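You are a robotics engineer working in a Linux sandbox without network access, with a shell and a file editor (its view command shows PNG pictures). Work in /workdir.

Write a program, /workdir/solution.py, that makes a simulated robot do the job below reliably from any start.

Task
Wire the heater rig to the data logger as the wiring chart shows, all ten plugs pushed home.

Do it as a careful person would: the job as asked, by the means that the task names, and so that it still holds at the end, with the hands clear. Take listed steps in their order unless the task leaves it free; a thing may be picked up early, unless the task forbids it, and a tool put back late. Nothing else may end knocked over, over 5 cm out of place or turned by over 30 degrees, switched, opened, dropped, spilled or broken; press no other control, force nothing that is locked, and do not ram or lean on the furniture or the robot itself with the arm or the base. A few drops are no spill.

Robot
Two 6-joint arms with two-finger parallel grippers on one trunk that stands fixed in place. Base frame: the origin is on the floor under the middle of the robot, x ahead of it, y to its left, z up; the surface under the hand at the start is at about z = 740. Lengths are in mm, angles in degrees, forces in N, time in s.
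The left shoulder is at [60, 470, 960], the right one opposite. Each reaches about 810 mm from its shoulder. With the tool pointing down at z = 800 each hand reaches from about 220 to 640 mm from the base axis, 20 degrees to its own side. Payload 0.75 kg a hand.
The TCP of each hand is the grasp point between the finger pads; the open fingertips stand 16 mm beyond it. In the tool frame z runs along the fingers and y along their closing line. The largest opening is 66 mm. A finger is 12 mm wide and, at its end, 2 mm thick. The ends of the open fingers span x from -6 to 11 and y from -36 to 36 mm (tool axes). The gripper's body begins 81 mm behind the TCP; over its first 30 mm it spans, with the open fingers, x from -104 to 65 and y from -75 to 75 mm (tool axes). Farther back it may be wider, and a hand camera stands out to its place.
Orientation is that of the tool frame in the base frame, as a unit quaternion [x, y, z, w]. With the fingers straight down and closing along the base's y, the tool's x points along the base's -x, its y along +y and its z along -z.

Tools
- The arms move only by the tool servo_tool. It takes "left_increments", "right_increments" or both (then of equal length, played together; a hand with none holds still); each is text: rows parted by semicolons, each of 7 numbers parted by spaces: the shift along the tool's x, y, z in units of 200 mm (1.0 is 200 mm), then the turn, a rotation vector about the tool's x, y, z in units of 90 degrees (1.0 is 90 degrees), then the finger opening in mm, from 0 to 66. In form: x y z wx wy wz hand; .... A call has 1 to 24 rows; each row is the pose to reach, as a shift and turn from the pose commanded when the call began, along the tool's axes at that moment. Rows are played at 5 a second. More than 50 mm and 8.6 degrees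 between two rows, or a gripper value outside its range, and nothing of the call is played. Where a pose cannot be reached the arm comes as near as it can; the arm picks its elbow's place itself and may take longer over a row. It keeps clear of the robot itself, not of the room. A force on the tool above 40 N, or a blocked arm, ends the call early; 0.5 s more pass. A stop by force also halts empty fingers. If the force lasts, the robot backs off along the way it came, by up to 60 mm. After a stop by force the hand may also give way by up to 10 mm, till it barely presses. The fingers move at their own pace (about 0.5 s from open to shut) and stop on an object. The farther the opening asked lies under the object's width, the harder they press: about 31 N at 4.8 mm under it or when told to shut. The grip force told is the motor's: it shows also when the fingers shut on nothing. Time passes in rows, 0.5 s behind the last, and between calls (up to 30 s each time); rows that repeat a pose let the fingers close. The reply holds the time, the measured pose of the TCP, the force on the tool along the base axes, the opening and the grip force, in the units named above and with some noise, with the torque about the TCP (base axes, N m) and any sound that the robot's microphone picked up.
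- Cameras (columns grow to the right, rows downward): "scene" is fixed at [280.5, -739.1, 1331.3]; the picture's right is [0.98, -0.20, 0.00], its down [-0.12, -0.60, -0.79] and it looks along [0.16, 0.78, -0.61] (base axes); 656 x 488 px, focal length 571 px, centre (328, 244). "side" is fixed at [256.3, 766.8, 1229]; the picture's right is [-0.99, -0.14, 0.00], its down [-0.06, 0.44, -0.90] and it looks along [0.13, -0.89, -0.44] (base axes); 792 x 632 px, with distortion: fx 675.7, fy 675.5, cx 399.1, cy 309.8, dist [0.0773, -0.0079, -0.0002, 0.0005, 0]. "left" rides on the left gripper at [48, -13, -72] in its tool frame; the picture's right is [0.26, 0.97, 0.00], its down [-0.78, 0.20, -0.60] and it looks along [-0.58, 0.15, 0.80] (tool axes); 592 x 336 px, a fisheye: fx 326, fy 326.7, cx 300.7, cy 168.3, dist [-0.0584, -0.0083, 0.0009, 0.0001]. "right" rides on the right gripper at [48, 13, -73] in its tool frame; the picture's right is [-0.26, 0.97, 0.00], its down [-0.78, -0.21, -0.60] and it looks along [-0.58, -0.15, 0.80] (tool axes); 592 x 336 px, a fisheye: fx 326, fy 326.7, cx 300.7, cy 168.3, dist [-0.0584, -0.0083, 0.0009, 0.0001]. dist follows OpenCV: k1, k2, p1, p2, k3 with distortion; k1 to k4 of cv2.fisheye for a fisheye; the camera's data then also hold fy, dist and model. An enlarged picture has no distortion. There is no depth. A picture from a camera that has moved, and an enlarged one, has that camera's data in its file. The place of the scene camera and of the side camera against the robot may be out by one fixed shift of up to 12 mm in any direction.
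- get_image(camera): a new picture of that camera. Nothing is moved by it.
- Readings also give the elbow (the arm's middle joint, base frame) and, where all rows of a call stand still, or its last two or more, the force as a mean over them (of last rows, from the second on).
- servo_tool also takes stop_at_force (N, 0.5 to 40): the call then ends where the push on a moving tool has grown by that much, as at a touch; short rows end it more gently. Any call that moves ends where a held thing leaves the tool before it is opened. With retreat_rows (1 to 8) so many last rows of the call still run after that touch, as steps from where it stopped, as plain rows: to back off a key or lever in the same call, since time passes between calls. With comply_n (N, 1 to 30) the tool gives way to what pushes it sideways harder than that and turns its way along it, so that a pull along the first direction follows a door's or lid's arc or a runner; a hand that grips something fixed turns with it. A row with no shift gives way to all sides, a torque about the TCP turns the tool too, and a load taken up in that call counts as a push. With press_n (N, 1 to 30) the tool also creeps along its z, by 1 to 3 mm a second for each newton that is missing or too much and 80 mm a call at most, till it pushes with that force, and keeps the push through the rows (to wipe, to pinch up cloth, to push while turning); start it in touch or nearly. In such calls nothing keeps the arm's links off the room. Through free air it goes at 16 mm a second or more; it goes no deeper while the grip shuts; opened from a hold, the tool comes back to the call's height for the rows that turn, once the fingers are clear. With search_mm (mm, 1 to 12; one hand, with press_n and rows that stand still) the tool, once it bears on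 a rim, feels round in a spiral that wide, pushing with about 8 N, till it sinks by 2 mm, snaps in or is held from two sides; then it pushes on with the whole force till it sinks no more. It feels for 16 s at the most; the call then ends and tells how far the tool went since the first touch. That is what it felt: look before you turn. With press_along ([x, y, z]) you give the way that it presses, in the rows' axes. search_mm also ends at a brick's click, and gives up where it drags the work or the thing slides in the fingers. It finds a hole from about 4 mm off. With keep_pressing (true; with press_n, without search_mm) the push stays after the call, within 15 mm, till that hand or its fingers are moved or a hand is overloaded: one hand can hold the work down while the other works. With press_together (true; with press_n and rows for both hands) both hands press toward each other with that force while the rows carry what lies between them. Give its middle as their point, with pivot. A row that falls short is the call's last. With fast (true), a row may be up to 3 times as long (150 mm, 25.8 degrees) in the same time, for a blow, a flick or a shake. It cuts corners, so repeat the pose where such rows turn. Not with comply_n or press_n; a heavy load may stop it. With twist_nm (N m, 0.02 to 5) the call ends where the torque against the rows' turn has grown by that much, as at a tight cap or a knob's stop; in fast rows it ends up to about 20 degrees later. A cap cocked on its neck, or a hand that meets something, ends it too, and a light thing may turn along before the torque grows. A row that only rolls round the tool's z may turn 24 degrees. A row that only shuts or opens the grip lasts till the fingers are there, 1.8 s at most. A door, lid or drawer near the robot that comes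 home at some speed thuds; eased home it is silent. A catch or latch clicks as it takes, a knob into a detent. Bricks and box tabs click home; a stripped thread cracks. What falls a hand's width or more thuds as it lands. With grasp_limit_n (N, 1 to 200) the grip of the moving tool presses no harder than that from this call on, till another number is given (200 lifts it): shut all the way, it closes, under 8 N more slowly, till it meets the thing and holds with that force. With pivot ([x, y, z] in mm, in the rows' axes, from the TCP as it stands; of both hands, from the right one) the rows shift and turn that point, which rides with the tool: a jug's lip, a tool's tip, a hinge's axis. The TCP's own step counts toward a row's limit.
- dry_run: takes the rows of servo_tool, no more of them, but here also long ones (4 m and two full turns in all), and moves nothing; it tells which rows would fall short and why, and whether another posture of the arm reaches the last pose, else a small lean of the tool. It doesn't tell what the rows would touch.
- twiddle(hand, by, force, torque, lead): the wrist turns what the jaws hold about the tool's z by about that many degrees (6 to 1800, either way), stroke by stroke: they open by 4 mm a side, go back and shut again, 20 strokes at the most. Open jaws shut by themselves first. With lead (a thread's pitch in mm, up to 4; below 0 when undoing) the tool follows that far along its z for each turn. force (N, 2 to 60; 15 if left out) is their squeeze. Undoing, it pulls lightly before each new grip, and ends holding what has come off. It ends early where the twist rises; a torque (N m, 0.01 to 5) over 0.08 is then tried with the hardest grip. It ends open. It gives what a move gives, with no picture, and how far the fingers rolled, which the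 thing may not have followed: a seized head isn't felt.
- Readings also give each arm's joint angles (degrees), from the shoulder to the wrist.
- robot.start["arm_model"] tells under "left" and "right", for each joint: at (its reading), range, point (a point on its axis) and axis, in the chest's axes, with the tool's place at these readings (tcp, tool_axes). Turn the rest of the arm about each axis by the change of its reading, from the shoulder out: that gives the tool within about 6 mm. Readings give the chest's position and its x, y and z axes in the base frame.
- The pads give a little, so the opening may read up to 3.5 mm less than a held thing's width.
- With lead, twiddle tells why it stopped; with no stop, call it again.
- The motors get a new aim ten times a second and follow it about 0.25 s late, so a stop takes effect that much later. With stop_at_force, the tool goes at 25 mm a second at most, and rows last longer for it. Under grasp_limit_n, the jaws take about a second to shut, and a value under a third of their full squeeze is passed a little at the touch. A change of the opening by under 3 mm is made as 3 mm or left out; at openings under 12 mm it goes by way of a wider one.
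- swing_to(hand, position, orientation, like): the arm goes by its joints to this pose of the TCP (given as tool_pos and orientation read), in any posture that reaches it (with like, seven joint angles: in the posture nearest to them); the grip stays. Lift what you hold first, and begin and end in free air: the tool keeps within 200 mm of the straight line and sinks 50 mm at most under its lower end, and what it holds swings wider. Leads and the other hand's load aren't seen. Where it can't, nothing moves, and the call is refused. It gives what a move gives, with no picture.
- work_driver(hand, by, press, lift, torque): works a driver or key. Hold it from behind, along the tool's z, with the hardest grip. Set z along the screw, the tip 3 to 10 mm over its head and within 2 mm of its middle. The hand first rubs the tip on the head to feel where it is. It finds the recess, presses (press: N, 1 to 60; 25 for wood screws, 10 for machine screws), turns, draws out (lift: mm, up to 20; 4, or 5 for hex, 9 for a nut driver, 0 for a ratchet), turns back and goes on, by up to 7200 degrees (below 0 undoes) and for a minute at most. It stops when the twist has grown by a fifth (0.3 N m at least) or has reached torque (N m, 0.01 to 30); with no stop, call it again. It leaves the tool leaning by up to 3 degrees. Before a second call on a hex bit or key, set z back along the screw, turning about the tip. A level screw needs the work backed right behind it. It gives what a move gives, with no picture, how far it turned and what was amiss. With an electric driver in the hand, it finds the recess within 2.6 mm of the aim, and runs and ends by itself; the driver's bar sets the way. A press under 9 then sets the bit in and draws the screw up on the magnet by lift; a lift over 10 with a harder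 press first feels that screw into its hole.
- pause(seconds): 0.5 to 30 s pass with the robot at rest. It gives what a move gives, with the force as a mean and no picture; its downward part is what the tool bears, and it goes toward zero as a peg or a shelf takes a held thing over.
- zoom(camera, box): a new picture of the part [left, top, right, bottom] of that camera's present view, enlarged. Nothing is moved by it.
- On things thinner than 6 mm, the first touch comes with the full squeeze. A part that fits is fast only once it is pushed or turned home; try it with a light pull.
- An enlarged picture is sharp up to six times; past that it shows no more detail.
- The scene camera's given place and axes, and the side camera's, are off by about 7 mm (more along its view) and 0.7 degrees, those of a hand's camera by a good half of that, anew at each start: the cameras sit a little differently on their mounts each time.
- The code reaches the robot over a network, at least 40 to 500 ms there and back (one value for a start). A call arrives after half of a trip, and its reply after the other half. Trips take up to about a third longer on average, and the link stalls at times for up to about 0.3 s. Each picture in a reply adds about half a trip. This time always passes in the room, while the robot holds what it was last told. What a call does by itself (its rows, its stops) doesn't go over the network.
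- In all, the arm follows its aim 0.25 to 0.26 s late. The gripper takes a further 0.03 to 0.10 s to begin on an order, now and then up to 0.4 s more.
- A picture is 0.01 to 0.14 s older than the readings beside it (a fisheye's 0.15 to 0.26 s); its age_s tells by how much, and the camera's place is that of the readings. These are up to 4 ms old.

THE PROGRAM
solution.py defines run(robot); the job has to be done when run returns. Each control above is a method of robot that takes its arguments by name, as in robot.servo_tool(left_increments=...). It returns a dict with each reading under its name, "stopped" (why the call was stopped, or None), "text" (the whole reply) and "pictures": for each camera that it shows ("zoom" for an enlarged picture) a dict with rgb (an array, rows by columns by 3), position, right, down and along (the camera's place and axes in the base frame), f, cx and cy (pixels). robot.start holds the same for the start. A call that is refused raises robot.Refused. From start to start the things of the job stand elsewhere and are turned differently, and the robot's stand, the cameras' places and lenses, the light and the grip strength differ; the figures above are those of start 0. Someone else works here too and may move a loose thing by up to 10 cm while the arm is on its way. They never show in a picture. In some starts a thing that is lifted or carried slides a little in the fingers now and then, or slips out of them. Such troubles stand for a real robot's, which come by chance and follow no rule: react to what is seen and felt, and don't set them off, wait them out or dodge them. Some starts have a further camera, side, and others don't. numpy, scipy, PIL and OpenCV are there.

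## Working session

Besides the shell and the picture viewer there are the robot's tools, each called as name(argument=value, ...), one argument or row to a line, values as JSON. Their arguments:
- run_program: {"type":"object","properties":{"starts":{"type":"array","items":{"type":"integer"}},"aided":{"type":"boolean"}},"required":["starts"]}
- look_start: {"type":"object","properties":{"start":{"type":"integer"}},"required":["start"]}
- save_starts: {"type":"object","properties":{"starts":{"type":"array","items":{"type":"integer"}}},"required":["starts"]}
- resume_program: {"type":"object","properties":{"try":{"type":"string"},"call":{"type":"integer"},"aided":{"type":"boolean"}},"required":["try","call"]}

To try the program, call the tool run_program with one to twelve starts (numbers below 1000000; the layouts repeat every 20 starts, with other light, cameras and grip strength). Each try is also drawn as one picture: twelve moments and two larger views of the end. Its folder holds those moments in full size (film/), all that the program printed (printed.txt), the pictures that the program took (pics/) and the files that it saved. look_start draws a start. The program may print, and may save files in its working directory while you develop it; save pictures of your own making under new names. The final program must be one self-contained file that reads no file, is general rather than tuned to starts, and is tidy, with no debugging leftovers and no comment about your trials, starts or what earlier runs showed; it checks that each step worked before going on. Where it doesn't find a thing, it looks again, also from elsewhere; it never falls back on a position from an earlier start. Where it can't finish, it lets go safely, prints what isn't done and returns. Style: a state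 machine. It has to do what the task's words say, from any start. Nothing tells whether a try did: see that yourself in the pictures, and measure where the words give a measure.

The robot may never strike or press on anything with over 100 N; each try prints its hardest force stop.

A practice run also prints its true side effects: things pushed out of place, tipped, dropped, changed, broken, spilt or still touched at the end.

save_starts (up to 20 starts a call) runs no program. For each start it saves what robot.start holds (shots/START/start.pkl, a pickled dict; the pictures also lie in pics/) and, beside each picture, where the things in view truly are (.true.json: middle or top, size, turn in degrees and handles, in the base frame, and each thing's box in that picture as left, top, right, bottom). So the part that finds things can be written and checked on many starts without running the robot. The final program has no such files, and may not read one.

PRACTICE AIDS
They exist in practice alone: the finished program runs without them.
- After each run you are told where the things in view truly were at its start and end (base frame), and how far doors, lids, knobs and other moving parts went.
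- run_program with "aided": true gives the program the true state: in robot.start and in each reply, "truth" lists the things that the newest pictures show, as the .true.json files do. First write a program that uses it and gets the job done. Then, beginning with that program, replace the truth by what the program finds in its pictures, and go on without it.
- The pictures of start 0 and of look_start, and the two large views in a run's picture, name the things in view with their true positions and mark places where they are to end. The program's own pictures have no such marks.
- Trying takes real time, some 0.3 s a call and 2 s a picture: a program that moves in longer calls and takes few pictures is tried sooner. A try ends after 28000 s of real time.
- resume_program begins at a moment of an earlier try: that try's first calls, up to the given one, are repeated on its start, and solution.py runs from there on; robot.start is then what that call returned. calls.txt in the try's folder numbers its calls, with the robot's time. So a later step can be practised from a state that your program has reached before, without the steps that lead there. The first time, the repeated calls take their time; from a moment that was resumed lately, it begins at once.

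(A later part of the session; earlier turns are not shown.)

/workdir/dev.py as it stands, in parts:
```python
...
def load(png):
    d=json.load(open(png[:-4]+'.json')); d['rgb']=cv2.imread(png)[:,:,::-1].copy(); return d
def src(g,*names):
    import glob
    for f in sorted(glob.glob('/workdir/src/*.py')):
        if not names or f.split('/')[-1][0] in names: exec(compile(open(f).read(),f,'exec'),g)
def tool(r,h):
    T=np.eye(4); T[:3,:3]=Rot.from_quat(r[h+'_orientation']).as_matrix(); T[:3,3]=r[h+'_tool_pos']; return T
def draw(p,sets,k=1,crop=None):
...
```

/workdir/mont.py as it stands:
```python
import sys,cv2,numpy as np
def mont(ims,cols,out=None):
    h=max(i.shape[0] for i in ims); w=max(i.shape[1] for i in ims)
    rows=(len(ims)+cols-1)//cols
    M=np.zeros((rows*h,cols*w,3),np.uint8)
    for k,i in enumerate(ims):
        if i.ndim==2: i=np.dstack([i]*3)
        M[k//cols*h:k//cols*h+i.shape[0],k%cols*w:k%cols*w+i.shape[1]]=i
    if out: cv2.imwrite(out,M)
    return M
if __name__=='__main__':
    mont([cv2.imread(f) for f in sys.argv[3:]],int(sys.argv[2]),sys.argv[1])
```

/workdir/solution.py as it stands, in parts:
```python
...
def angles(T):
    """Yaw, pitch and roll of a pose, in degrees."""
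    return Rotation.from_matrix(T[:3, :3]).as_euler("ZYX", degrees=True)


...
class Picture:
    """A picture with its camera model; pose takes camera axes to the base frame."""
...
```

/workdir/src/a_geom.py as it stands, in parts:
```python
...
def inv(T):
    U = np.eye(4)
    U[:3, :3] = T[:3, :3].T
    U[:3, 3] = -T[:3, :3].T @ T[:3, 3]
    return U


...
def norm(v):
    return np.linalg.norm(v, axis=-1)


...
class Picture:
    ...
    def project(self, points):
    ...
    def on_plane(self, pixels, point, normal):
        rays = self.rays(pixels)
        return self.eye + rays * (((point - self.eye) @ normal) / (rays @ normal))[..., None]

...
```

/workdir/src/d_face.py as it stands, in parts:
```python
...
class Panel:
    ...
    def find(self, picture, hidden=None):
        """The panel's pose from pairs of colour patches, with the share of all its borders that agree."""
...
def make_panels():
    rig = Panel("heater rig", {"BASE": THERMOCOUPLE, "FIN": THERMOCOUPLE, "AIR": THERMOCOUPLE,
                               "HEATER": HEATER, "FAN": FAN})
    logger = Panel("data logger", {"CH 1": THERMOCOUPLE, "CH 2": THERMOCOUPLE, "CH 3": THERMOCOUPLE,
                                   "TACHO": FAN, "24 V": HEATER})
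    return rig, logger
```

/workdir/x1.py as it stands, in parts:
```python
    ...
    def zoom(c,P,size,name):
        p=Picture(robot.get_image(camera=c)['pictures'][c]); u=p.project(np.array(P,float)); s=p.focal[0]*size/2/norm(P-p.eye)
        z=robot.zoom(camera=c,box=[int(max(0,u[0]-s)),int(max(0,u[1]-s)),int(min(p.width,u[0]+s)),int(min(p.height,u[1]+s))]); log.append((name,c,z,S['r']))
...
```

run_program(
  starts=[0,1,2,3,4,5,6,7,8,9],
  aided=true,
)

```text
start 0: the program ran to its end; ended at 48 s after 42 calls; force stops 0; side effects: none; picture: runs/006_start0/film.png
truly, at the start (base frame, mm): thermocouple lead middle [314.0, -8.0, 742.0]; thermocouple plug middle [312.0, 242.0, 746.0], turned 0.0 degrees; thermocouple plug middle [315.0, -257.0, 746.0], turned -180.0 degrees; thermocouple lead middle [350.0, -82.0, 742.0]; thermocouple plug middle [358.0, 167.0, 746.0], turned 1.0 degrees; thermocouple plug middle [330.0, -330.0, 746.0], turned 175.0 degrees; thermocouple lead middle [395.0, 32.0, 742.0]; thermocouple plug middle [375.0, 280.0, 746.0], turned 4.0 degrees; thermocouple plug middle [412.0, -217.0, 746.0], turned -176.0 degrees; heater lead middle [438.0, -86.0, 743.0]; heater plug middle [491.0, 147.0, 746.0], turned -10.0 degrees; heater plug middle [425.0, -328.0, 746.0], turned 173.0 degrees; fan lead middle [459.0, 65.0, 742.0]; fan plug middle [450.0, 315.0, 746.0], turned 2.0 degrees; fan plug middle [471.0, -184.0, 746.0], turned -178.0 degrees
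truly, at the end (base frame, mm): thermocouple lead middle [314.0, -8.0, 742.0]; thermocouple plug middle [312.0, 242.0, 746.0], turned 0.0 degrees; thermocouple plug middle [315.0, -257.0, 746.0], turned -180.0 degrees; thermocouple lead middle [350.0, -82.0, 742.0]; thermocouple plug middle [358.0, 167.0, 746.0], turned 1.0 degrees; thermocouple plug middle [330.0, -330.0, 746.0], turned 175.0 degrees; thermocouple lead middle [395.0, 32.0, 742.0]; thermocouple plug middle [375.0, 280.0, 746.0], turned 4.0 degrees; thermocouple plug middle [412.0, -217.0, 746.0], turned -176.0 degrees; heater lead middle [438.0, -86.0, 743.0]; heater plug middle [491.0, 147.0, 746.0], turned -10.0 degrees; heater plug middle [425.0, -328.0, 746.0], turned 173.0 degrees; fan lead middle [459.0, 65.0, 742.0]; fan plug middle [450.0, 315.0, 746.0], turned 2.0 degrees; fan plug middle [471.0, -184.0, 746.0], turned -178.0 degrees; antistatic foam pad middle [370.0, -720.0, 810.0]

start 1: the program ran to its end; ended at 40 s after 34 calls; force stops 0; side effects: none; picture: runs/006_start1/film.png
truly, at the start (base frame, mm): thermocouple lead middle [268.0, -32.0, 742.0]; thermocouple plug middle [265.0, 218.0, 746.0], turned 1.0 degrees; thermocouple plug middle [271.0, -281.0, 746.0], turned -179.0 degrees; thermocouple lead middle [332.0, -119.0, 743.0]; thermocouple plug middle [322.0, 130.0, 746.0], turned 0.0 degrees; thermocouple plug middle [376.0, -363.0, 746.0], turned -164.0 degrees; thermocouple lead middle [368.0, -16.0, 742.0]; thermocouple plug middle [382.0, 232.0, 746.0], turned -3.0 degrees; thermocouple plug middle [403.0, -258.0, 746.0], turned -157.0 degrees; heater lead middle [349.0, -209.0, 743.0]; heater plug middle [385.0, 30.0, 746.0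], turned 3.0 degrees; heater plug middle [305.0, -451.0, 746.0], turned 171.0 degrees; fan lead middle [461.0, 6.0, 742.0]; fan plug middle [480.0, 255.0, 746.0], turned -4.0 degrees; fan plug middle [444.0, -243.0, 746.0], turned 176.0 degrees; wiring chart middle [696.0, -136.0, 906.0], turned -91.0 degrees
truly, at the end (base frame, mm): thermocouple lead middle [268.0, -32.0, 742.0]; thermocouple plug middle [265.0, 218.0, 746.0], turned 1.0 degrees; thermocouple plug middle [271.0, -281.0, 746.0], turned -179.0 degrees; thermocouple lead middle [332.0, -119.0, 743.0]; thermocouple plug middle [322.0, 130.0, 746.0], turned 0.0 degrees; thermocouple plug middle [376.0, -363.0, 746.0], turned -164.0 degrees; thermocouple lead middle [368.0, -16.0, 742.0]; thermocouple plug middle [382.0, 232.0, 746.0], turned -3.0 degrees; thermocouple plug middle [403.0, -258.0, 746.0], turned -157.0 degrees; heater lead middle [349.0, -209.0, 743.0]; heater plug middle [385.0, 30.0, 746.0], turned 3.0 degrees; heater plug middle [305.0, -451.0, 746.0], turned 171.0 degrees; fan lead middle [461.0, 6.0, 742.0]; fan plug middle [480.0, 255.0, 746.0], turned -4.0 degrees; fan plug middle [444.0, -243.0, 746.0], turned 176.0 degrees; wiring chart middle [696.0, -136.0, 906.0], turned -91.0 degrees

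start 2: the program ran to its end; ended at 37 s after 34 calls; force stops 0; side effects: none; picture: runs/006_start2/film.png
truly, at the start (base frame, mm): thermocouple lead middle [377.0, 117.0, 742.0]; thermocouple plug middle [430.0, 361.0, 746.0], turned -12.0 degrees; thermocouple plug middle [323.0, -127.0, 746.0], turned 168.0 degrees; thermocouple lead middle [379.0, -90.0, 743.0]; thermocouple plug middle [404.0, 157.0, 747.0], turned -14.0 degrees; thermocouple plug middle [383.0, -339.0, 746.0], turned -179.0 degrees; thermocouple lead middle [388.0, 30.0, 743.0]; thermocouple plug middle [361.0, 276.0, 746.0], turned 1.0 degrees; thermocouple plug middle [402.0, -217.0, 746.0], turned -178.0 degrees; heater lead middle [481.0, -174.0, 743.0]; heater plug middle [528.0, 68.0, 746.0], turned -11.0 degrees; heater plug middle [450.0, -419.0, 746.0], turned 173.0 degrees; fan lead middle [496.0, 28.0, 742.0]; fan plug middle [482.0, 278.0, 746.0], turned 3.0 degrees; fan plug middle [513.0, -221.0, 746.0], turned -177.0 degrees
truly, at the end (base frame, mm): thermocouple lead middle [377.0, 117.0, 742.0]; thermocouple plug middle [430.0, 361.0, 746.0], turned -12.0 degrees; thermocouple plug middle [323.0, -127.0, 746.0], turned 168.0 degrees; thermocouple lead middle [379.0, -90.0, 743.0]; thermocouple plug middle [404.0, 157.0, 747.0], turned -14.0 degrees; thermocouple plug middle [383.0, -339.0, 746.0], turned -179.0 degrees; thermocouple lead middle [388.0, 30.0, 743.0]; thermocouple plug middle [361.0, 276.0, 746.0], turned 1.0 degrees; thermocouple plug middle [402.0, -217.0, 746.0], turned -178.0 degrees; heater lead middle [481.0, -174.0, 743.0]; heater plug middle [528.0, 68.0, 746.0], turned -11.0 degrees; heater plug middle [450.0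, -419.0, 746.0], turned 173.0 degrees; fan lead middle [496.0, 28.0, 742.0]; fan plug middle [482.0, 278.0, 746.0], turned 3.0 degrees; fan plug middle [513.0, -221.0, 746.0], turned -177.0 degrees; antistatic foam pad middle [370.0, -720.0, 810.0]

start 3: the program ran to its end; ended at 49 s after 34 calls; force stops 0; side effects: none; picture: runs/006_start3/film.png
truly, at the start (base frame, mm): thermocouple lead middle [328.0, 15.0, 742.0]; thermocouple plug middle [320.0, 264.0, 746.0], turned 2.0 degrees; thermocouple plug middle [337.0, -234.0, 746.0], turned -178.0 degrees; thermocouple lead middle [413.0, -148.0, 742.0]; thermocouple plug middle [373.0, 98.0, 746.0], turned 12.0 degrees; thermocouple plug middle [454.0, -394.0, 746.0], turned -171.0 degrees; thermocouple lead middle [456.0, -28.0, 742.0]; thermocouple plug middle [435.0, 220.0, 746.0], turned 7.0 degrees; thermocouple plug middle [473.0, -277.0, 746.0], turned -176.0 degrees; heater lead middle [470.0, -131.0, 743.0]; heater plug middle [406.0, 107.0, 746.0], turned 21.0 degrees; heater plug middle [509.0, -376.0, 746.0], turned -172.0 degrees; fan lead middle [498.0, 59.0, 742.0]; fan plug middle [492.0, 309.0, 746.0], turned 2.0 degrees; fan plug middle [507.0, -191.0, 746.0], turned -178.0 degrees; wiring chart middle [748.0, -44.0, 906.0], turned -91.0 degrees
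truly, at the end (base frame, mm): thermocouple lead middle [328.0, 15.0, 742.0]; thermocouple plug middle [320.0, 264.0, 746.0], turned 2.0 degrees; thermocouple plug middle [337.0, -234.0, 746.0], turned -178.0 degrees; thermocouple lead middle [413.0, -148.0, 742.0]; thermocouple plug middle [373.0, 98.0, 746.0], turned 12.0 degrees; thermocouple plug middle [454.0, -394.0, 746.0], turned -171.0 degrees; thermocouple lead middle [456.0, -28.0, 742.0]; thermocouple plug middle [435.0, 220.0, 746.0], turned 7.0 degrees; thermocouple plug middle [473.0, -277.0, 746.0], turned -176.0 degrees; heater lead middle [470.0, -131.0, 743.0]; heater plug middle [406.0, 107.0, 746.0], turned 21.0 degrees; heater plug middle [509.0, -376.0, 746.0], turned -172.0 degrees; fan lead middle [498.0, 59.0, 742.0]; fan plug middle [492.0, 309.0, 746.0], turned 2.0 degrees; fan plug middle [507.0, -191.0, 746.0], turned -178.0 degrees; antistatic foam pad middle [370.0, -720.0, 810.0]

start 4: the program ran to its end; ended at 35 s after 34 calls; force stops 0; side effects: none; picture: runs/006_start4/film.png
truly, at the start (base frame, mm): thermocouple lead middle [324.0, 25.0, 742.0]; thermocouple plug middle [319.0, 275.0, 746.0], turned 1.0 degrees; thermocouple plug middle [328.0, -224.0, 746.0], turned -179.0 degrees; thermocouple lead middle [356.0, -104.0, 742.0]; thermocouple plug middle [373.0, 145.0, 746.0], turned -4.0 degrees; thermocouple plug middle [340.0, -353.0, 746.0], turned 176.0 degrees; thermocouple lead middle [419.0, 21.0, 742.0]; thermocouple plug middle [428.0, 269.0, 746.0], turned -10.0 degrees; thermocouple plug middle [414.0, -228.0, 746.0], turned 178.0 degrees; heater lead middle [440.0, -73.0, 742.0]; heater plug middle [438.0, 175.0, 746.0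], turned 4.0 degrees; heater plug middle [443.0, -321.0, 746.0], turned -179.0 degrees; fan lead middle [493.0, -62.0, 742.0]; fan plug middle [509.0, 187.0, 746.0], turned -3.0 degrees; fan plug middle [479.0, -312.0, 746.0], turned 177.0 degrees
truly, at the end (base frame, mm): thermocouple lead middle [324.0, 25.0, 742.0]; thermocouple plug middle [319.0, 275.0, 746.0], turned 1.0 degrees; thermocouple plug middle [328.0, -224.0, 746.0], turned -179.0 degrees; thermocouple lead middle [356.0, -104.0, 742.0]; thermocouple plug middle [373.0, 145.0, 746.0], turned -4.0 degrees; thermocouple plug middle [340.0, -353.0, 746.0], turned 176.0 degrees; thermocouple lead middle [419.0, 21.0, 742.0]; thermocouple plug middle [428.0, 269.0, 746.0], turned -10.0 degrees; thermocouple plug middle [414.0, -228.0, 746.0], turned 178.0 degrees; heater lead middle [440.0, -73.0, 742.0]; heater plug middle [438.0, 175.0, 746.0], turned 4.0 degrees; heater plug middle [443.0, -321.0, 746.0], turned -179.0 degrees; fan lead middle [493.0, -62.0, 742.0]; fan plug middle [509.0, 187.0, 746.0], turned -3.0 degrees; fan plug middle [479.0, -312.0, 746.0], turned 177.0 degrees; antistatic foam pad middle [370.0, -720.0, 810.0]

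start 5: the program ran to its end; ended at 40 s after 34 calls; force stops 0; side effects: none; picture: runs/006_start5/film.png
truly, at the start (base frame, mm): thermocouple lead middle [324.0, 63.0, 742.0]; thermocouple plug middle [329.0, 312.0, 746.0], turned -1.0 degrees; thermocouple plug middle [319.0, -187.0, 746.0], turned 179.0 degrees; thermocouple lead middle [357.0, -64.0, 742.0]; thermocouple plug middle [364.0, 185.0, 746.0], turned -1.0 degrees; thermocouple plug middle [353.0, -313.0, 746.0], turned 179.0 degrees; thermocouple lead middle [390.0, 21.0, 742.0]; thermocouple plug middle [382.0, 270.0, 746.0], turned 2.0 degrees; thermocouple plug middle [395.0, -228.0, 746.0], turned -178.0 degrees; heater lead middle [512.0, -109.0, 742.0]; heater plug middle [484.0, 137.0, 746.0], turned 6.0 degrees; heater plug middle [540.0, -355.0, 746.0], turned -174.0 degrees; fan lead middle [487.0, 16.0, 742.0]; fan plug middle [464.0, 265.0, 746.0], turned 5.0 degrees; fan plug middle [511.0, -233.0, 746.0], turned -175.0 degrees; wiring chart middle [762.0, -63.0, 906.0], turned -91.0 degrees
truly, at the end (base frame, mm): thermocouple lead middle [324.0, 63.0, 742.0]; thermocouple plug middle [329.0, 312.0, 746.0], turned -1.0 degrees; thermocouple plug middle [319.0, -187.0, 746.0], turned 179.0 degrees; thermocouple lead middle [357.0, -64.0, 742.0]; thermocouple plug middle [364.0, 185.0, 746.0], turned -1.0 degrees; thermocouple plug middle [353.0, -313.0, 746.0], turned 179.0 degrees; thermocouple lead middle [390.0, 21.0, 742.0]; thermocouple plug middle [382.0, 270.0, 746.0], turned 2.0 degrees; thermocouple plug middle [395.0, -228.0, 746.0], turned -178.0 degrees; heater lead middle [512.0, -109.0, 742.0]; heater plug middle [484.0, 137.0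, 746.0], turned 6.0 degrees; heater plug middle [540.0, -355.0, 746.0], turned -174.0 degrees; fan lead middle [487.0, 16.0, 742.0]; fan plug middle [464.0, 265.0, 746.0], turned 5.0 degrees; fan plug middle [511.0, -233.0, 746.0], turned -175.0 degrees; antistatic foam pad middle [370.0, -720.0, 810.0]

start 6: the program ran to its end; ended at 45 s after 34 calls; force stops 0; side effects: none; picture: runs/006_start6/film.png
truly, at the start (base frame, mm): thermocouple lead middle [349.0, -32.0, 742.0]; thermocouple plug middle [364.0, 217.0, 746.0], turned -3.0 degrees; thermocouple plug middle [334.0, -281.0, 746.0], turned 177.0 degrees; thermocouple lead middle [475.0, -197.0, 743.0]; thermocouple plug middle [518.0, 47.0, 747.0], turned -16.0 degrees; thermocouple plug middle [452.0, -446.0, 746.0], turned 175.0 degrees; thermocouple lead middle [432.0, 27.0, 743.0]; thermocouple plug middle [472.0, 270.0, 746.0], turned -8.0 degrees; thermocouple plug middle [404.0, -217.0, 746.0], turned 178.0 degrees; heater lead middle [414.0, -113.0, 744.0]; heater plug middle [428.0, 132.0, 746.0], turned -13.0 degrees; heater plug middle [413.0, -361.0, 746.0], turned 179.0 degrees; fan lead middle [494.0, -109.0, 742.0]; fan plug middle [492.0, 141.0, 746.0], turned 0.0 degrees; fan plug middle [494.0, -358.0, 746.0], turned -180.0 degrees
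truly, at the end (base frame, mm): thermocouple lead middle [349.0, -32.0, 742.0]; thermocouple plug middle [364.0, 217.0, 746.0], turned -3.0 degrees; thermocouple plug middle [334.0, -281.0, 746.0], turned 177.0 degrees; thermocouple lead middle [475.0, -197.0, 743.0]; thermocouple plug middle [518.0, 47.0, 747.0], turned -16.0 degrees; thermocouple plug middle [452.0, -446.0, 746.0], turned 175.0 degrees; thermocouple lead middle [432.0, 27.0, 743.0]; thermocouple plug middle [472.0, 270.0, 746.0], turned -8.0 degrees; thermocouple plug middle [404.0, -217.0, 746.0], turned 178.0 degrees; heater lead middle [414.0, -113.0, 744.0]; heater plug middle [428.0, 132.0, 746.0], turned -13.0 degrees; heater plug middle [413.0, -361.0, 746.0], turned 179.0 degrees; fan lead middle [494.0, -109.0, 742.0]; fan plug middle [492.0, 141.0, 746.0], turned 0.0 degrees; fan plug middle [494.0, -358.0, 746.0], turned -180.0 degrees

start 7: the program ran to its end; ended at 38 s after 34 calls; force stops 0; side effects: none; picture: runs/006_start7/film.png
truly, at the start (base frame, mm): thermocouple lead middle [227.0, 49.0, 742.0]; thermocouple plug middle [227.0, 298.0, 746.0], turned 0.0 degrees; thermocouple plug middle [226.0, -201.0, 746.0], turned 180.0 degrees; thermocouple lead middle [248.0, -26.0, 742.0]; thermocouple plug middle [260.0, 222.0, 746.0], turned -3.0 degrees; thermocouple plug middle [237.0, -276.0, 746.0], turned 176.0 degrees; thermocouple lead middle [307.0, 79.0, 742.0]; thermocouple plug middle [312.0, 329.0, 746.0], turned -1.0 degrees; thermocouple plug middle [300.0, -170.0, 746.0], turned 179.0 degrees; heater lead middle [368.0, -111.0, 743.0]; heater plug middle [389.0, 135.0, 747.0], turned -4.0 degrees; heater plug middle [346.0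, -358.0, 746.0], turned 175.0 degrees; fan lead middle [388.0, 2.0, 742.0]; fan plug middle [377.0, 252.0, 746.0], turned 3.0 degrees; fan plug middle [402.0, -247.0, 746.0], turned -177.0 degrees; wiring chart middle [652.0, -124.0, 906.0], turned -89.0 degrees
truly, at the end (base frame, mm): thermocouple lead middle [227.0, 49.0, 742.0]; thermocouple plug middle [227.0, 298.0, 746.0], turned 0.0 degrees; thermocouple plug middle [226.0, -201.0, 746.0], turned 180.0 degrees; thermocouple lead middle [248.0, -26.0, 742.0]; thermocouple plug middle [260.0, 222.0, 746.0], turned -3.0 degrees; thermocouple plug middle [237.0, -276.0, 746.0], turned 176.0 degrees; thermocouple lead middle [307.0, 79.0, 742.0]; thermocouple plug middle [312.0, 329.0, 746.0], turned -1.0 degrees; thermocouple plug middle [300.0, -170.0, 746.0], turned 179.0 degrees; heater lead middle [368.0, -111.0, 743.0]; heater plug middle [389.0, 135.0, 747.0], turned -4.0 degrees; heater plug middle [346.0, -358.0, 746.0], turned 175.0 degrees; fan lead middle [388.0, 2.0, 742.0]; fan plug middle [377.0, 252.0, 746.0], turned 3.0 degrees; fan plug middle [402.0, -247.0, 746.0], turned -177.0 degrees; wiring chart middle [652.0, -124.0, 906.0], turned -89.0 degrees

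start 8: the program ran to its end; ended at 45 s after 34 calls; force stops 0; side effects: none; picture: runs/006_start8/film.png
truly, at the start (base frame, mm): thermocouple lead middle [271.0, -72.0, 742.0]; thermocouple plug middle [266.0, 178.0, 746.0], turned 1.0 degrees; thermocouple plug middle [275.0, -321.0, 746.0], turned -179.0 degrees; thermocouple lead middle [331.0, -72.0, 742.0]; thermocouple plug middle [333.0, 178.0, 746.0], turned 0.0 degrees; thermocouple plug middle [331.0, -321.0, 746.0], turned 180.0 degrees; thermocouple lead middle [357.0, 18.0, 742.0]; thermocouple plug middle [351.0, 268.0, 746.0], turned 1.0 degrees; thermocouple plug middle [361.0, -231.0, 746.0], turned -179.0 degrees; heater lead middle [416.0, -137.0, 742.0]; heater plug middle [388.0, 109.0, 746.0], turned 6.0 degrees; heater plug middle [442.0, -383.0, 746.0], turned -174.0 degrees; fan lead middle [430.0, 67.0, 743.0]; fan plug middle [439.0, 316.0, 746.0], turned -2.0 degrees; fan plug middle [390.0, -178.0, 747.0], turned 157.0 degrees; wiring chart middle [716.0, -37.0, 906.0], turned -92.0 degrees
truly, at the end (base frame, mm): thermocouple lead middle [271.0, -72.0, 742.0]; thermocouple plug middle [266.0, 178.0, 746.0], turned 1.0 degrees; thermocouple plug middle [275.0, -321.0, 746.0], turned -179.0 degrees; thermocouple lead middle [331.0, -72.0, 742.0]; thermocouple plug middle [333.0, 178.0, 746.0], turned 0.0 degrees; thermocouple plug middle [331.0, -321.0, 746.0], turned 180.0 degrees; thermocouple lead middle [357.0, 18.0, 742.0]; thermocouple plug middle [351.0, 268.0, 746.0], turned 1.0 degrees; thermocouple plug middle [361.0, -231.0, 746.0], turned -179.0 degrees; heater lead middle [416.0, -137.0, 742.0]; heater plug middle [388.0, 109.0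, 746.0], turned 6.0 degrees; heater plug middle [442.0, -383.0, 746.0], turned -174.0 degrees; fan lead middle [430.0, 67.0, 743.0]; fan plug middle [439.0, 316.0, 746.0], turned -2.0 degrees; fan plug middle [390.0, -178.0, 747.0], turned 157.0 degrees; antistatic foam pad middle [320.0, -720.0, 810.0]

start 9: the program ran to its end; ended at 44 s after 34 calls; force stops 0; side effects: none; picture: runs/006_start9/film.png
truly, at the start (base frame, mm): thermocouple lead middle [279.0, 6.0, 742.0]; thermocouple plug middle [286.0, 255.0, 746.0], turned -1.0 degrees; thermocouple plug middle [273.0, -243.0, 746.0], turned 178.0 degrees; thermocouple lead middle [317.0, -113.0, 742.0]; thermocouple plug middle [322.0, 136.0, 746.0], turned -1.0 degrees; thermocouple plug middle [315.0, -363.0, 746.0], turned 179.0 degrees; thermocouple lead middle [343.0, 33.0, 742.0]; thermocouple plug middle [342.0, 283.0, 746.0], turned 0.0 degrees; thermocouple plug middle [342.0, -216.0, 746.0], turned -180.0 degrees; heater lead middle [440.0, -129.0, 742.0]; heater plug middle [453.0, 118.0, 746.0], turned -3.0 degrees; heater plug middle [431.0, -377.0, 746.0], turned 177.0 degrees; fan lead middle [468.0, 77.0, 742.0]; fan plug middle [485.0, 326.0, 746.0], turned -4.0 degrees; fan plug middle [454.0, -173.0, 746.0], turned 177.0 degrees; wiring chart middle [703.0, 17.0, 906.0], turned -93.0 degrees
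truly, at the end (base frame, mm): thermocouple lead middle [279.0, 6.0, 742.0]; thermocouple plug middle [286.0, 255.0, 746.0], turned -1.0 degrees; thermocouple plug middle [273.0, -243.0, 746.0], turned 178.0 degrees; thermocouple lead middle [317.0, -113.0, 742.0]; thermocouple plug middle [322.0, 136.0, 746.0], turned -1.0 degrees; thermocouple plug middle [315.0, -363.0, 746.0], turned 179.0 degrees; thermocouple lead middle [343.0, 33.0, 742.0]; thermocouple plug middle [342.0, 283.0, 746.0], turned 0.0 degrees; thermocouple plug middle [342.0, -216.0, 746.0], turned -180.0 degrees; heater lead middle [440.0, -129.0, 742.0]; heater plug middle [453.0, 118.0, 746.0], turned -3.0 degrees; heater plug middle [431.0, -377.0, 746.0], turned 177.0 degrees; fan lead middle [468.0, 77.0, 742.0]; fan plug middle [485.0, 326.0, 746.0], turned -4.0 degrees; fan plug middle [454.0, -173.0, 746.0], turned 177.0 degrees; antistatic foam pad middle [320.0, -720.0, 810.0]
```

```bash
cd /workdir
cat > t.py <<'E'
from dev import *
src(globals())
ims=[]
for s in range(10):
    st,log=pickle.load(open(f'runs/006_start{s}/log.pkl','rb')); rig,lg=make_panels(); o=''
    for pn,h in((rig,'left'),(lg,'right')):
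        for n,hh,z,r in log:
            if n=='face' and hh==h:
                p=Picture(z); F,sh=pn.find(p); F2,sh2=(lg if pn is rig else rig).find(p)
                if z.get('model'): o+=' | %.2f/%.2f'%(sh,sh2)
                else: o+=' %.2f/%.2f %s %s'%(sh,sh2,F[:3,3].round(),angles(F).round(1))
    print(s,o)
st,log=pickle.load(open(f'runs/006_start0/log.pkl','rb'))
mont([z['rgb'][:,:,::-1] for n,h,z,r in log if n=='shape'],4,'v/b.png')
st,log=pickle.load(open(f'runs/006_start2/log.pkl','rb'))
a=[z['rgb'][:,:,::-1] for n,h,z,r in log if n=='table' and z.get('model')]
b=[z['rgb'][:,:,::-1] for n,h,z,r in log if n=='fingers' and h=='left']+[cv2.imread(sorted(glob.glob('runs/003_start0/pics/*zoom.png'))[-3])]
cv2.imwrite('v/a.png',cv2.resize(np.vstack([mont(a,4),mont(b,4)]),None,fx=.75,fy=.75,interpolation=cv2.INTER_AREA))
E
python3 t.py
```

```text
0  | 0.89/0.66 0.89/0.66 [534. 124. 769.] [-0.5  3.4  0.4] | 0.84/0.59 0.84/0.60 [ 531. -171.  773.] [-1.4  4.2  1.5]
1  | 0.75/0.64 0.63/0.63 [490.  70. 773.] [-1.7  0.4  1.1] | 0.82/0.83 0.82/0.66 [ 481. -239.  769.] [-0.2  4.8 -0.7]
2  | 1.00/0.70 1.00/0.70 [534. 121. 779.] [1.3 1.5 0.1] | 0.76/0.55 0.77/0.55 [ 531. -169.  768.] [-1.6  6.7  2.5]
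3  | 0.83/0.65 0.83/0.66 [538. 104. 777.] [-0.3  0.9 -1.3] | 0.83/0.58 0.83/0.61 [ 535. -182.  774.] [-2.5  6.2 -1.2]
4  | 0.83/0.66 0.83/0.66 [544. 124. 767.] [ 1.2  1.6 -0.1] | 0.69/0.51 0.71/0.57 [ 537. -162.  786.] [1.6 3.2 0.6]
5  | 0.95/0.65 0.95/0.66 [536. 125. 771.] [ 1.9  2.5 -0.1] | 0.69/0.52 0.70/0.57 [ 542. -166.  780.] [0.9 2.1 0.8]
6  | 0.72/0.66 0.72/0.66 [537.  85. 775.] [ 2.2  1.3 -0.1] | 0.78/0.67 0.83/0.70 [ 518. -227.  761.] [-4.3  5.1  3.9]
7  | 0.90/0.65 0.92/0.69 [454. 131. 783.] [-3.  -0.9  5.8] | 0.95/0.66 0.97/0.69 [ 431. -175.  771.] [-6.5  3.9  3.2]
8  | 0.80/0.64 0.80/0.63 [472. 110. 772.] [ 5.7  2.8 -5.3] | 0.67/0.49 0.70/0.53 [ 484. -153.  788.] [ 3.2 -0.   0.3]
9  | 0.79/0.60 0.81/0.61 [480. 131. 774.] [1.2 2.9 0.6] | 0.74/0.55 0.76/0.59 [ 484. -162.  778.] [2.3 2.6 0.8]
```

View /workdir/v/a.png

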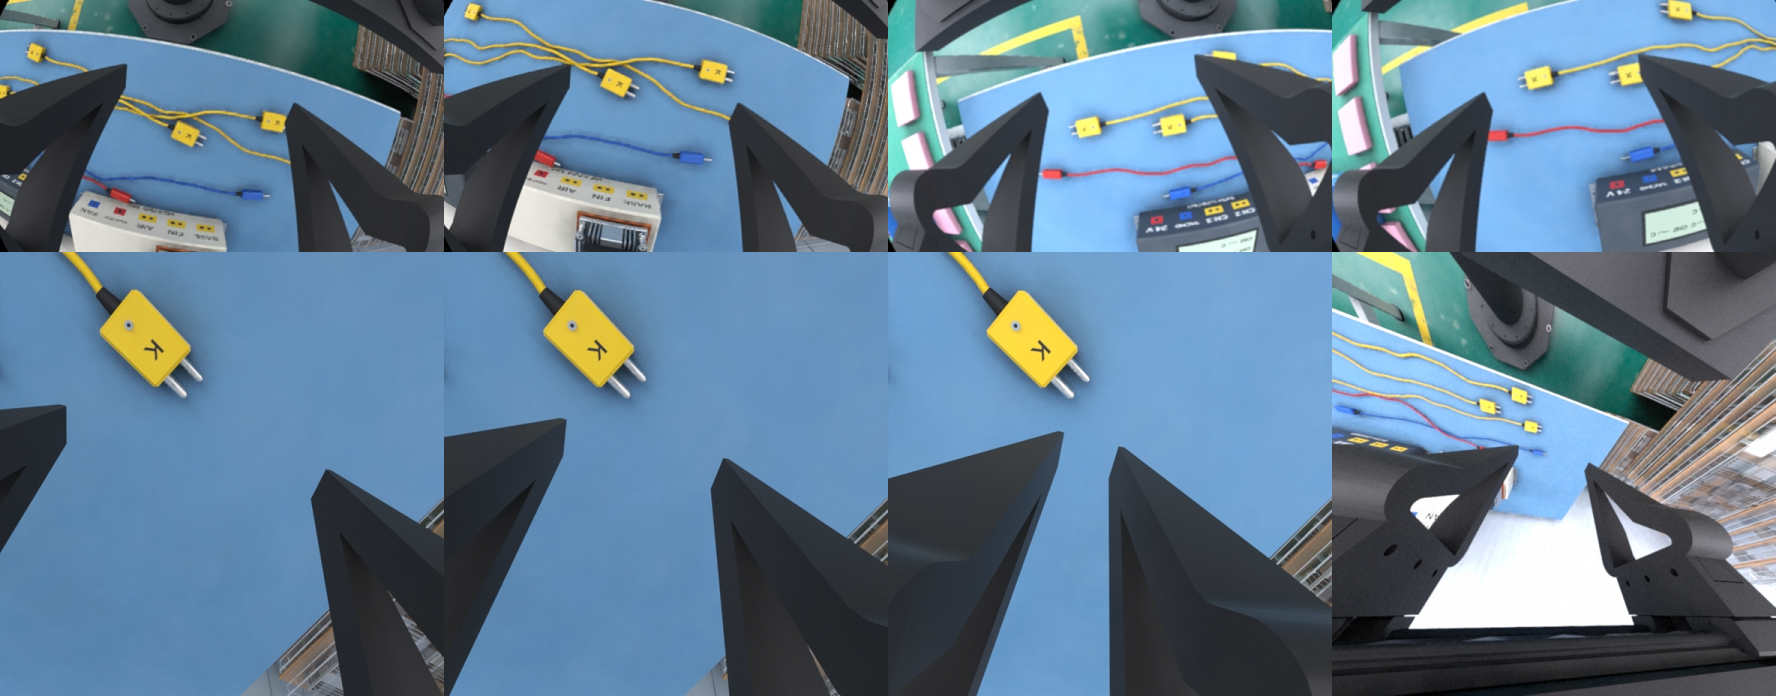

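```bash
cd /workdir; cat > t.py <<'E'
from dev import *
src(globals())
def tips(p):
    lum=p.rgb.mean(2); m=((p.rgb[...,2]<.5*np.median(p.rgb[100:250,:,2]))&(lum<95)).astype(np.uint8)
    out=[]
    for c in sorted(cv2.findContours(m,cv2.RETR_EXTERNAL,cv2.CHAIN_APPROX_NONE)[0],key=cv2.contourArea)[::-1][:2]:
        q=cv2.approxPolyDP(c,1.6,True)[:,0].astype(float); out.append(q)
    return sorted(out,key=lambda q:q[:,0].mean())
for s in range(10):
    st,log=pickle.load(open(f'runs/006_start{s}/log.pkl','rb'))
    for h in('left','right'):
        obs=[]
        for n,hh,z,r in log:
            if n=='fingers' and hh==h:
                p=Picture(z); p.pose=inv(tool(r,h))@p.pose; g=r[h+'_finger_gap']
                for sg,q in zip((-1,1),tips(p)):
                    top=q[np.argmin(q[:,1])]; near=q[(norm(q-top)<75)]
                    A=near[norm(near-top)<8].mean(0); cand=near[(norm(near-top)>20)&((near[:,0]-top[0])*sg<12)]
                    if len(cand): obs.append((p,g,sg,A,cand[np.argmin(norm(cand-top))],q))
        def res(x): return np.concatenate([np.r_[p.project([x[0],x[1]+sg*(g/2+x[3]),x[2]])-A,p.project([x[4],x[1]+sg*(g/2+x[6]),x[5]])-B] for p,g,sg,A,B,q in obs])
        f=least_squares(res,[6,0,16,0,-6,16,0],loss='cauchy'); print(s,h,len(obs),f.x,'%.1f'%np.median(abs(f.fun)))
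        if s==2 and h=='left':
            for p,g,sg,A,B,q in obs:
                W=p.on_plane(q,np.array([0,f.x[1]+sg*g/2,0]),np.array([0,1.,0])); k=(abs(W[:,0])<30)&(W[:,2]>-50)&(W[:,2]<25); print('   ',g,sg,(W[k][:,[0,2]]-[f.x[4],f.x[5]]).round(1).tolist())
E
python3 t.py
```

```text
0 left 6 [ 7.65 -0.98 14.82  0.97 -1.19 13.53 -0.18] 0.5
0 right 6 [ 8.81 -1.54 14.14  0.53 -0.19 13.3   0.  ] 0.6
1 left 6 [ 5.97 26.95 16.81 30.58 -4.43 17.87 28.63] 3.9
1 right 5 [ 9.25 -2.13 11.48 -0.08 -1.43 13.41  1.05] 1.1
2 left 6 [ 6.49 -7.84 12.21  2.34 -0.9   7.85  0.08] 0.7
    66.0 -1 [[12.9, -7.1], [20.3, -28.0], [-5.1, -33.4], [-0.4, -0.1], [9.6, -0.0]]
    66.0 1 [[9.6, -0.5], [-0.0, -0.2], [-6.5, -32.6], [-6.9, -32.5], [-6.6, -33.3], [-28.8, -29.7], [-28.8, -30.9], [-7.2, -34.4], [-7.0, -35.3], [-7.4, -36.1], [-7.8, -39.9], [-10.9, -39.1], [-17.5, -38.3], [-17.5, -39.1], [-18.3, -39.1], [-19.0, -38.1], [-22.7, -37.6], [-23.3, -38.0], [-22.2, -38.4], [-21.7, -39.2], [-21.0, -38.8], [-18.9, -39.6], [-12.4, -40.4], [-12.9, -40.0], [-10.3, -40.5], [-9.8, -39.7], [-8.2, -40.0], [-9.2, -48.2], [-10.0, -48.0], [-11.6, -46.9], [-9.5, -48.7], [-12.5, -46.9], [-10.3, -48.6], [13.1, -57.5], [12.9, -57.4], [13.4, -57.2], [12.3, -56.0], [11.7, -55.7], [11.7, -55.2], [12.9, -55.2], [12.3, -54.7], [12.1, -54.9], [11.6, -54.5], [11.7, -53.0], [12.1, -53.6], [12.0, -53.9], [12.3, -53.9], [12.1, -52.9], [11.8, -52.9], [11.5, -52.5], [11.2, -44.3], [11.8, -44.1], [12.6, -47.0], [11.9, -46.9], [13.0, -48.6], [13.4, -49.6], [12.7, -49.5], [13.8, -51.2], [13.4, -51.0], [12.5, -49.7], [12.2, -49.7], [13.2, -51.1], [13.8, -51.3], [14.2, -52.9], [13.2, -52.9], [14.3, -54.1], [14.5, -54.2], [14.9, -55.3], [25.4, -42.4], [24.9, -42.0], [24.4, -42.1], [24.0, -40.8], [26.4, -41.2], [27.1, -40.4],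 [23.6, -39.9], [23.3, -39.3], [27.5, -39.8], [28.3, -38.9], [25.2, -38.4], [25.1, -39.4], [24.6, -38.3], [22.9, -37.8], [11.4, -4.5]]
    40.0 -1 [[10.9, -2.2], [14.3, -9.5], [-0.4, -0.5], [8.6, 0.2]]
    40.0 1 [[9.8, -0.6], [0.6, -0.0], [-0.6, -1.9], [-5.3, -44.9], [-6.1, -48.0], [-8.3, -47.9], [-5.9, -48.5], [-6.5, -51.8], [30.8, -55.4], [30.5, -54.5], [30.1, -53.7], [29.8, -52.9], [29.7, -51.9], [29.4, -51.7], [11.9, -4.9]]
    14.0 -1 [[12.2, -5.1], [-0.3, 0.7]]
    14.0 1 [[10.2, -1.5], [0.7, -0.4], [2.0, -57.3], [14.6, -10.3]]
2 right 6 [ 8.49  2.4  19.19  0.75 -0.82 17.75  0.2 ] 0.7
3 left 6 [ 8.03 -5.39 19.78  0.17 -1.8  19.24 -0.03] 0.6
3 right 5 [ 9.17  1.21 18.7   2.32  1.29 14.18  0.12] 0.4
4 left 6 [ 5.62  0.74 22.52 -0.31 -3.58 22.14 -0.66] 0.7
4 right 5 [ 9.38 -1.67 15.64  1.19  1.22 12.8  -0.11] 0.4
5 left 6 [ 8.08 -3.69 16.47  1.09 -1.4  15.74 -0.82] 0.5
5 right 5 [ 4.48 -5.02 22.17  1.03 -5.78 19.05  0.38] 0.6
6 left 5 [ 21.92   9.61   5.7    7.92  13.21   3.46 -21.48] 23.4
6 right 6 [ 7.11  0.73 20.    3.08 -0.48 14.47  0.22] 1.2
7 left 6 [ 6.03 -1.64  9.89  0.49 -4.3  11.06  0.19] 0.7
7 right 6 [ 7.05  1.34 17.02  0.97 -2.76 17.1   0.1 ] 0.5
8 left 6 [ 8.97 -5.7  20.95  2.2   1.94 13.81 -0.05] 0.8
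8 right 5 [ 8.24 -2.09 14.23  2.72  2.2   7.15 -0.27] 0.8
9 left 6 [13.92 -3.84 12.18  1.13  3.65  7.61  0.23] 1.6
9 right 6 [ 5.43  0.03 16.08  1.65 -2.61 12.81 -0.11] 0.7
```

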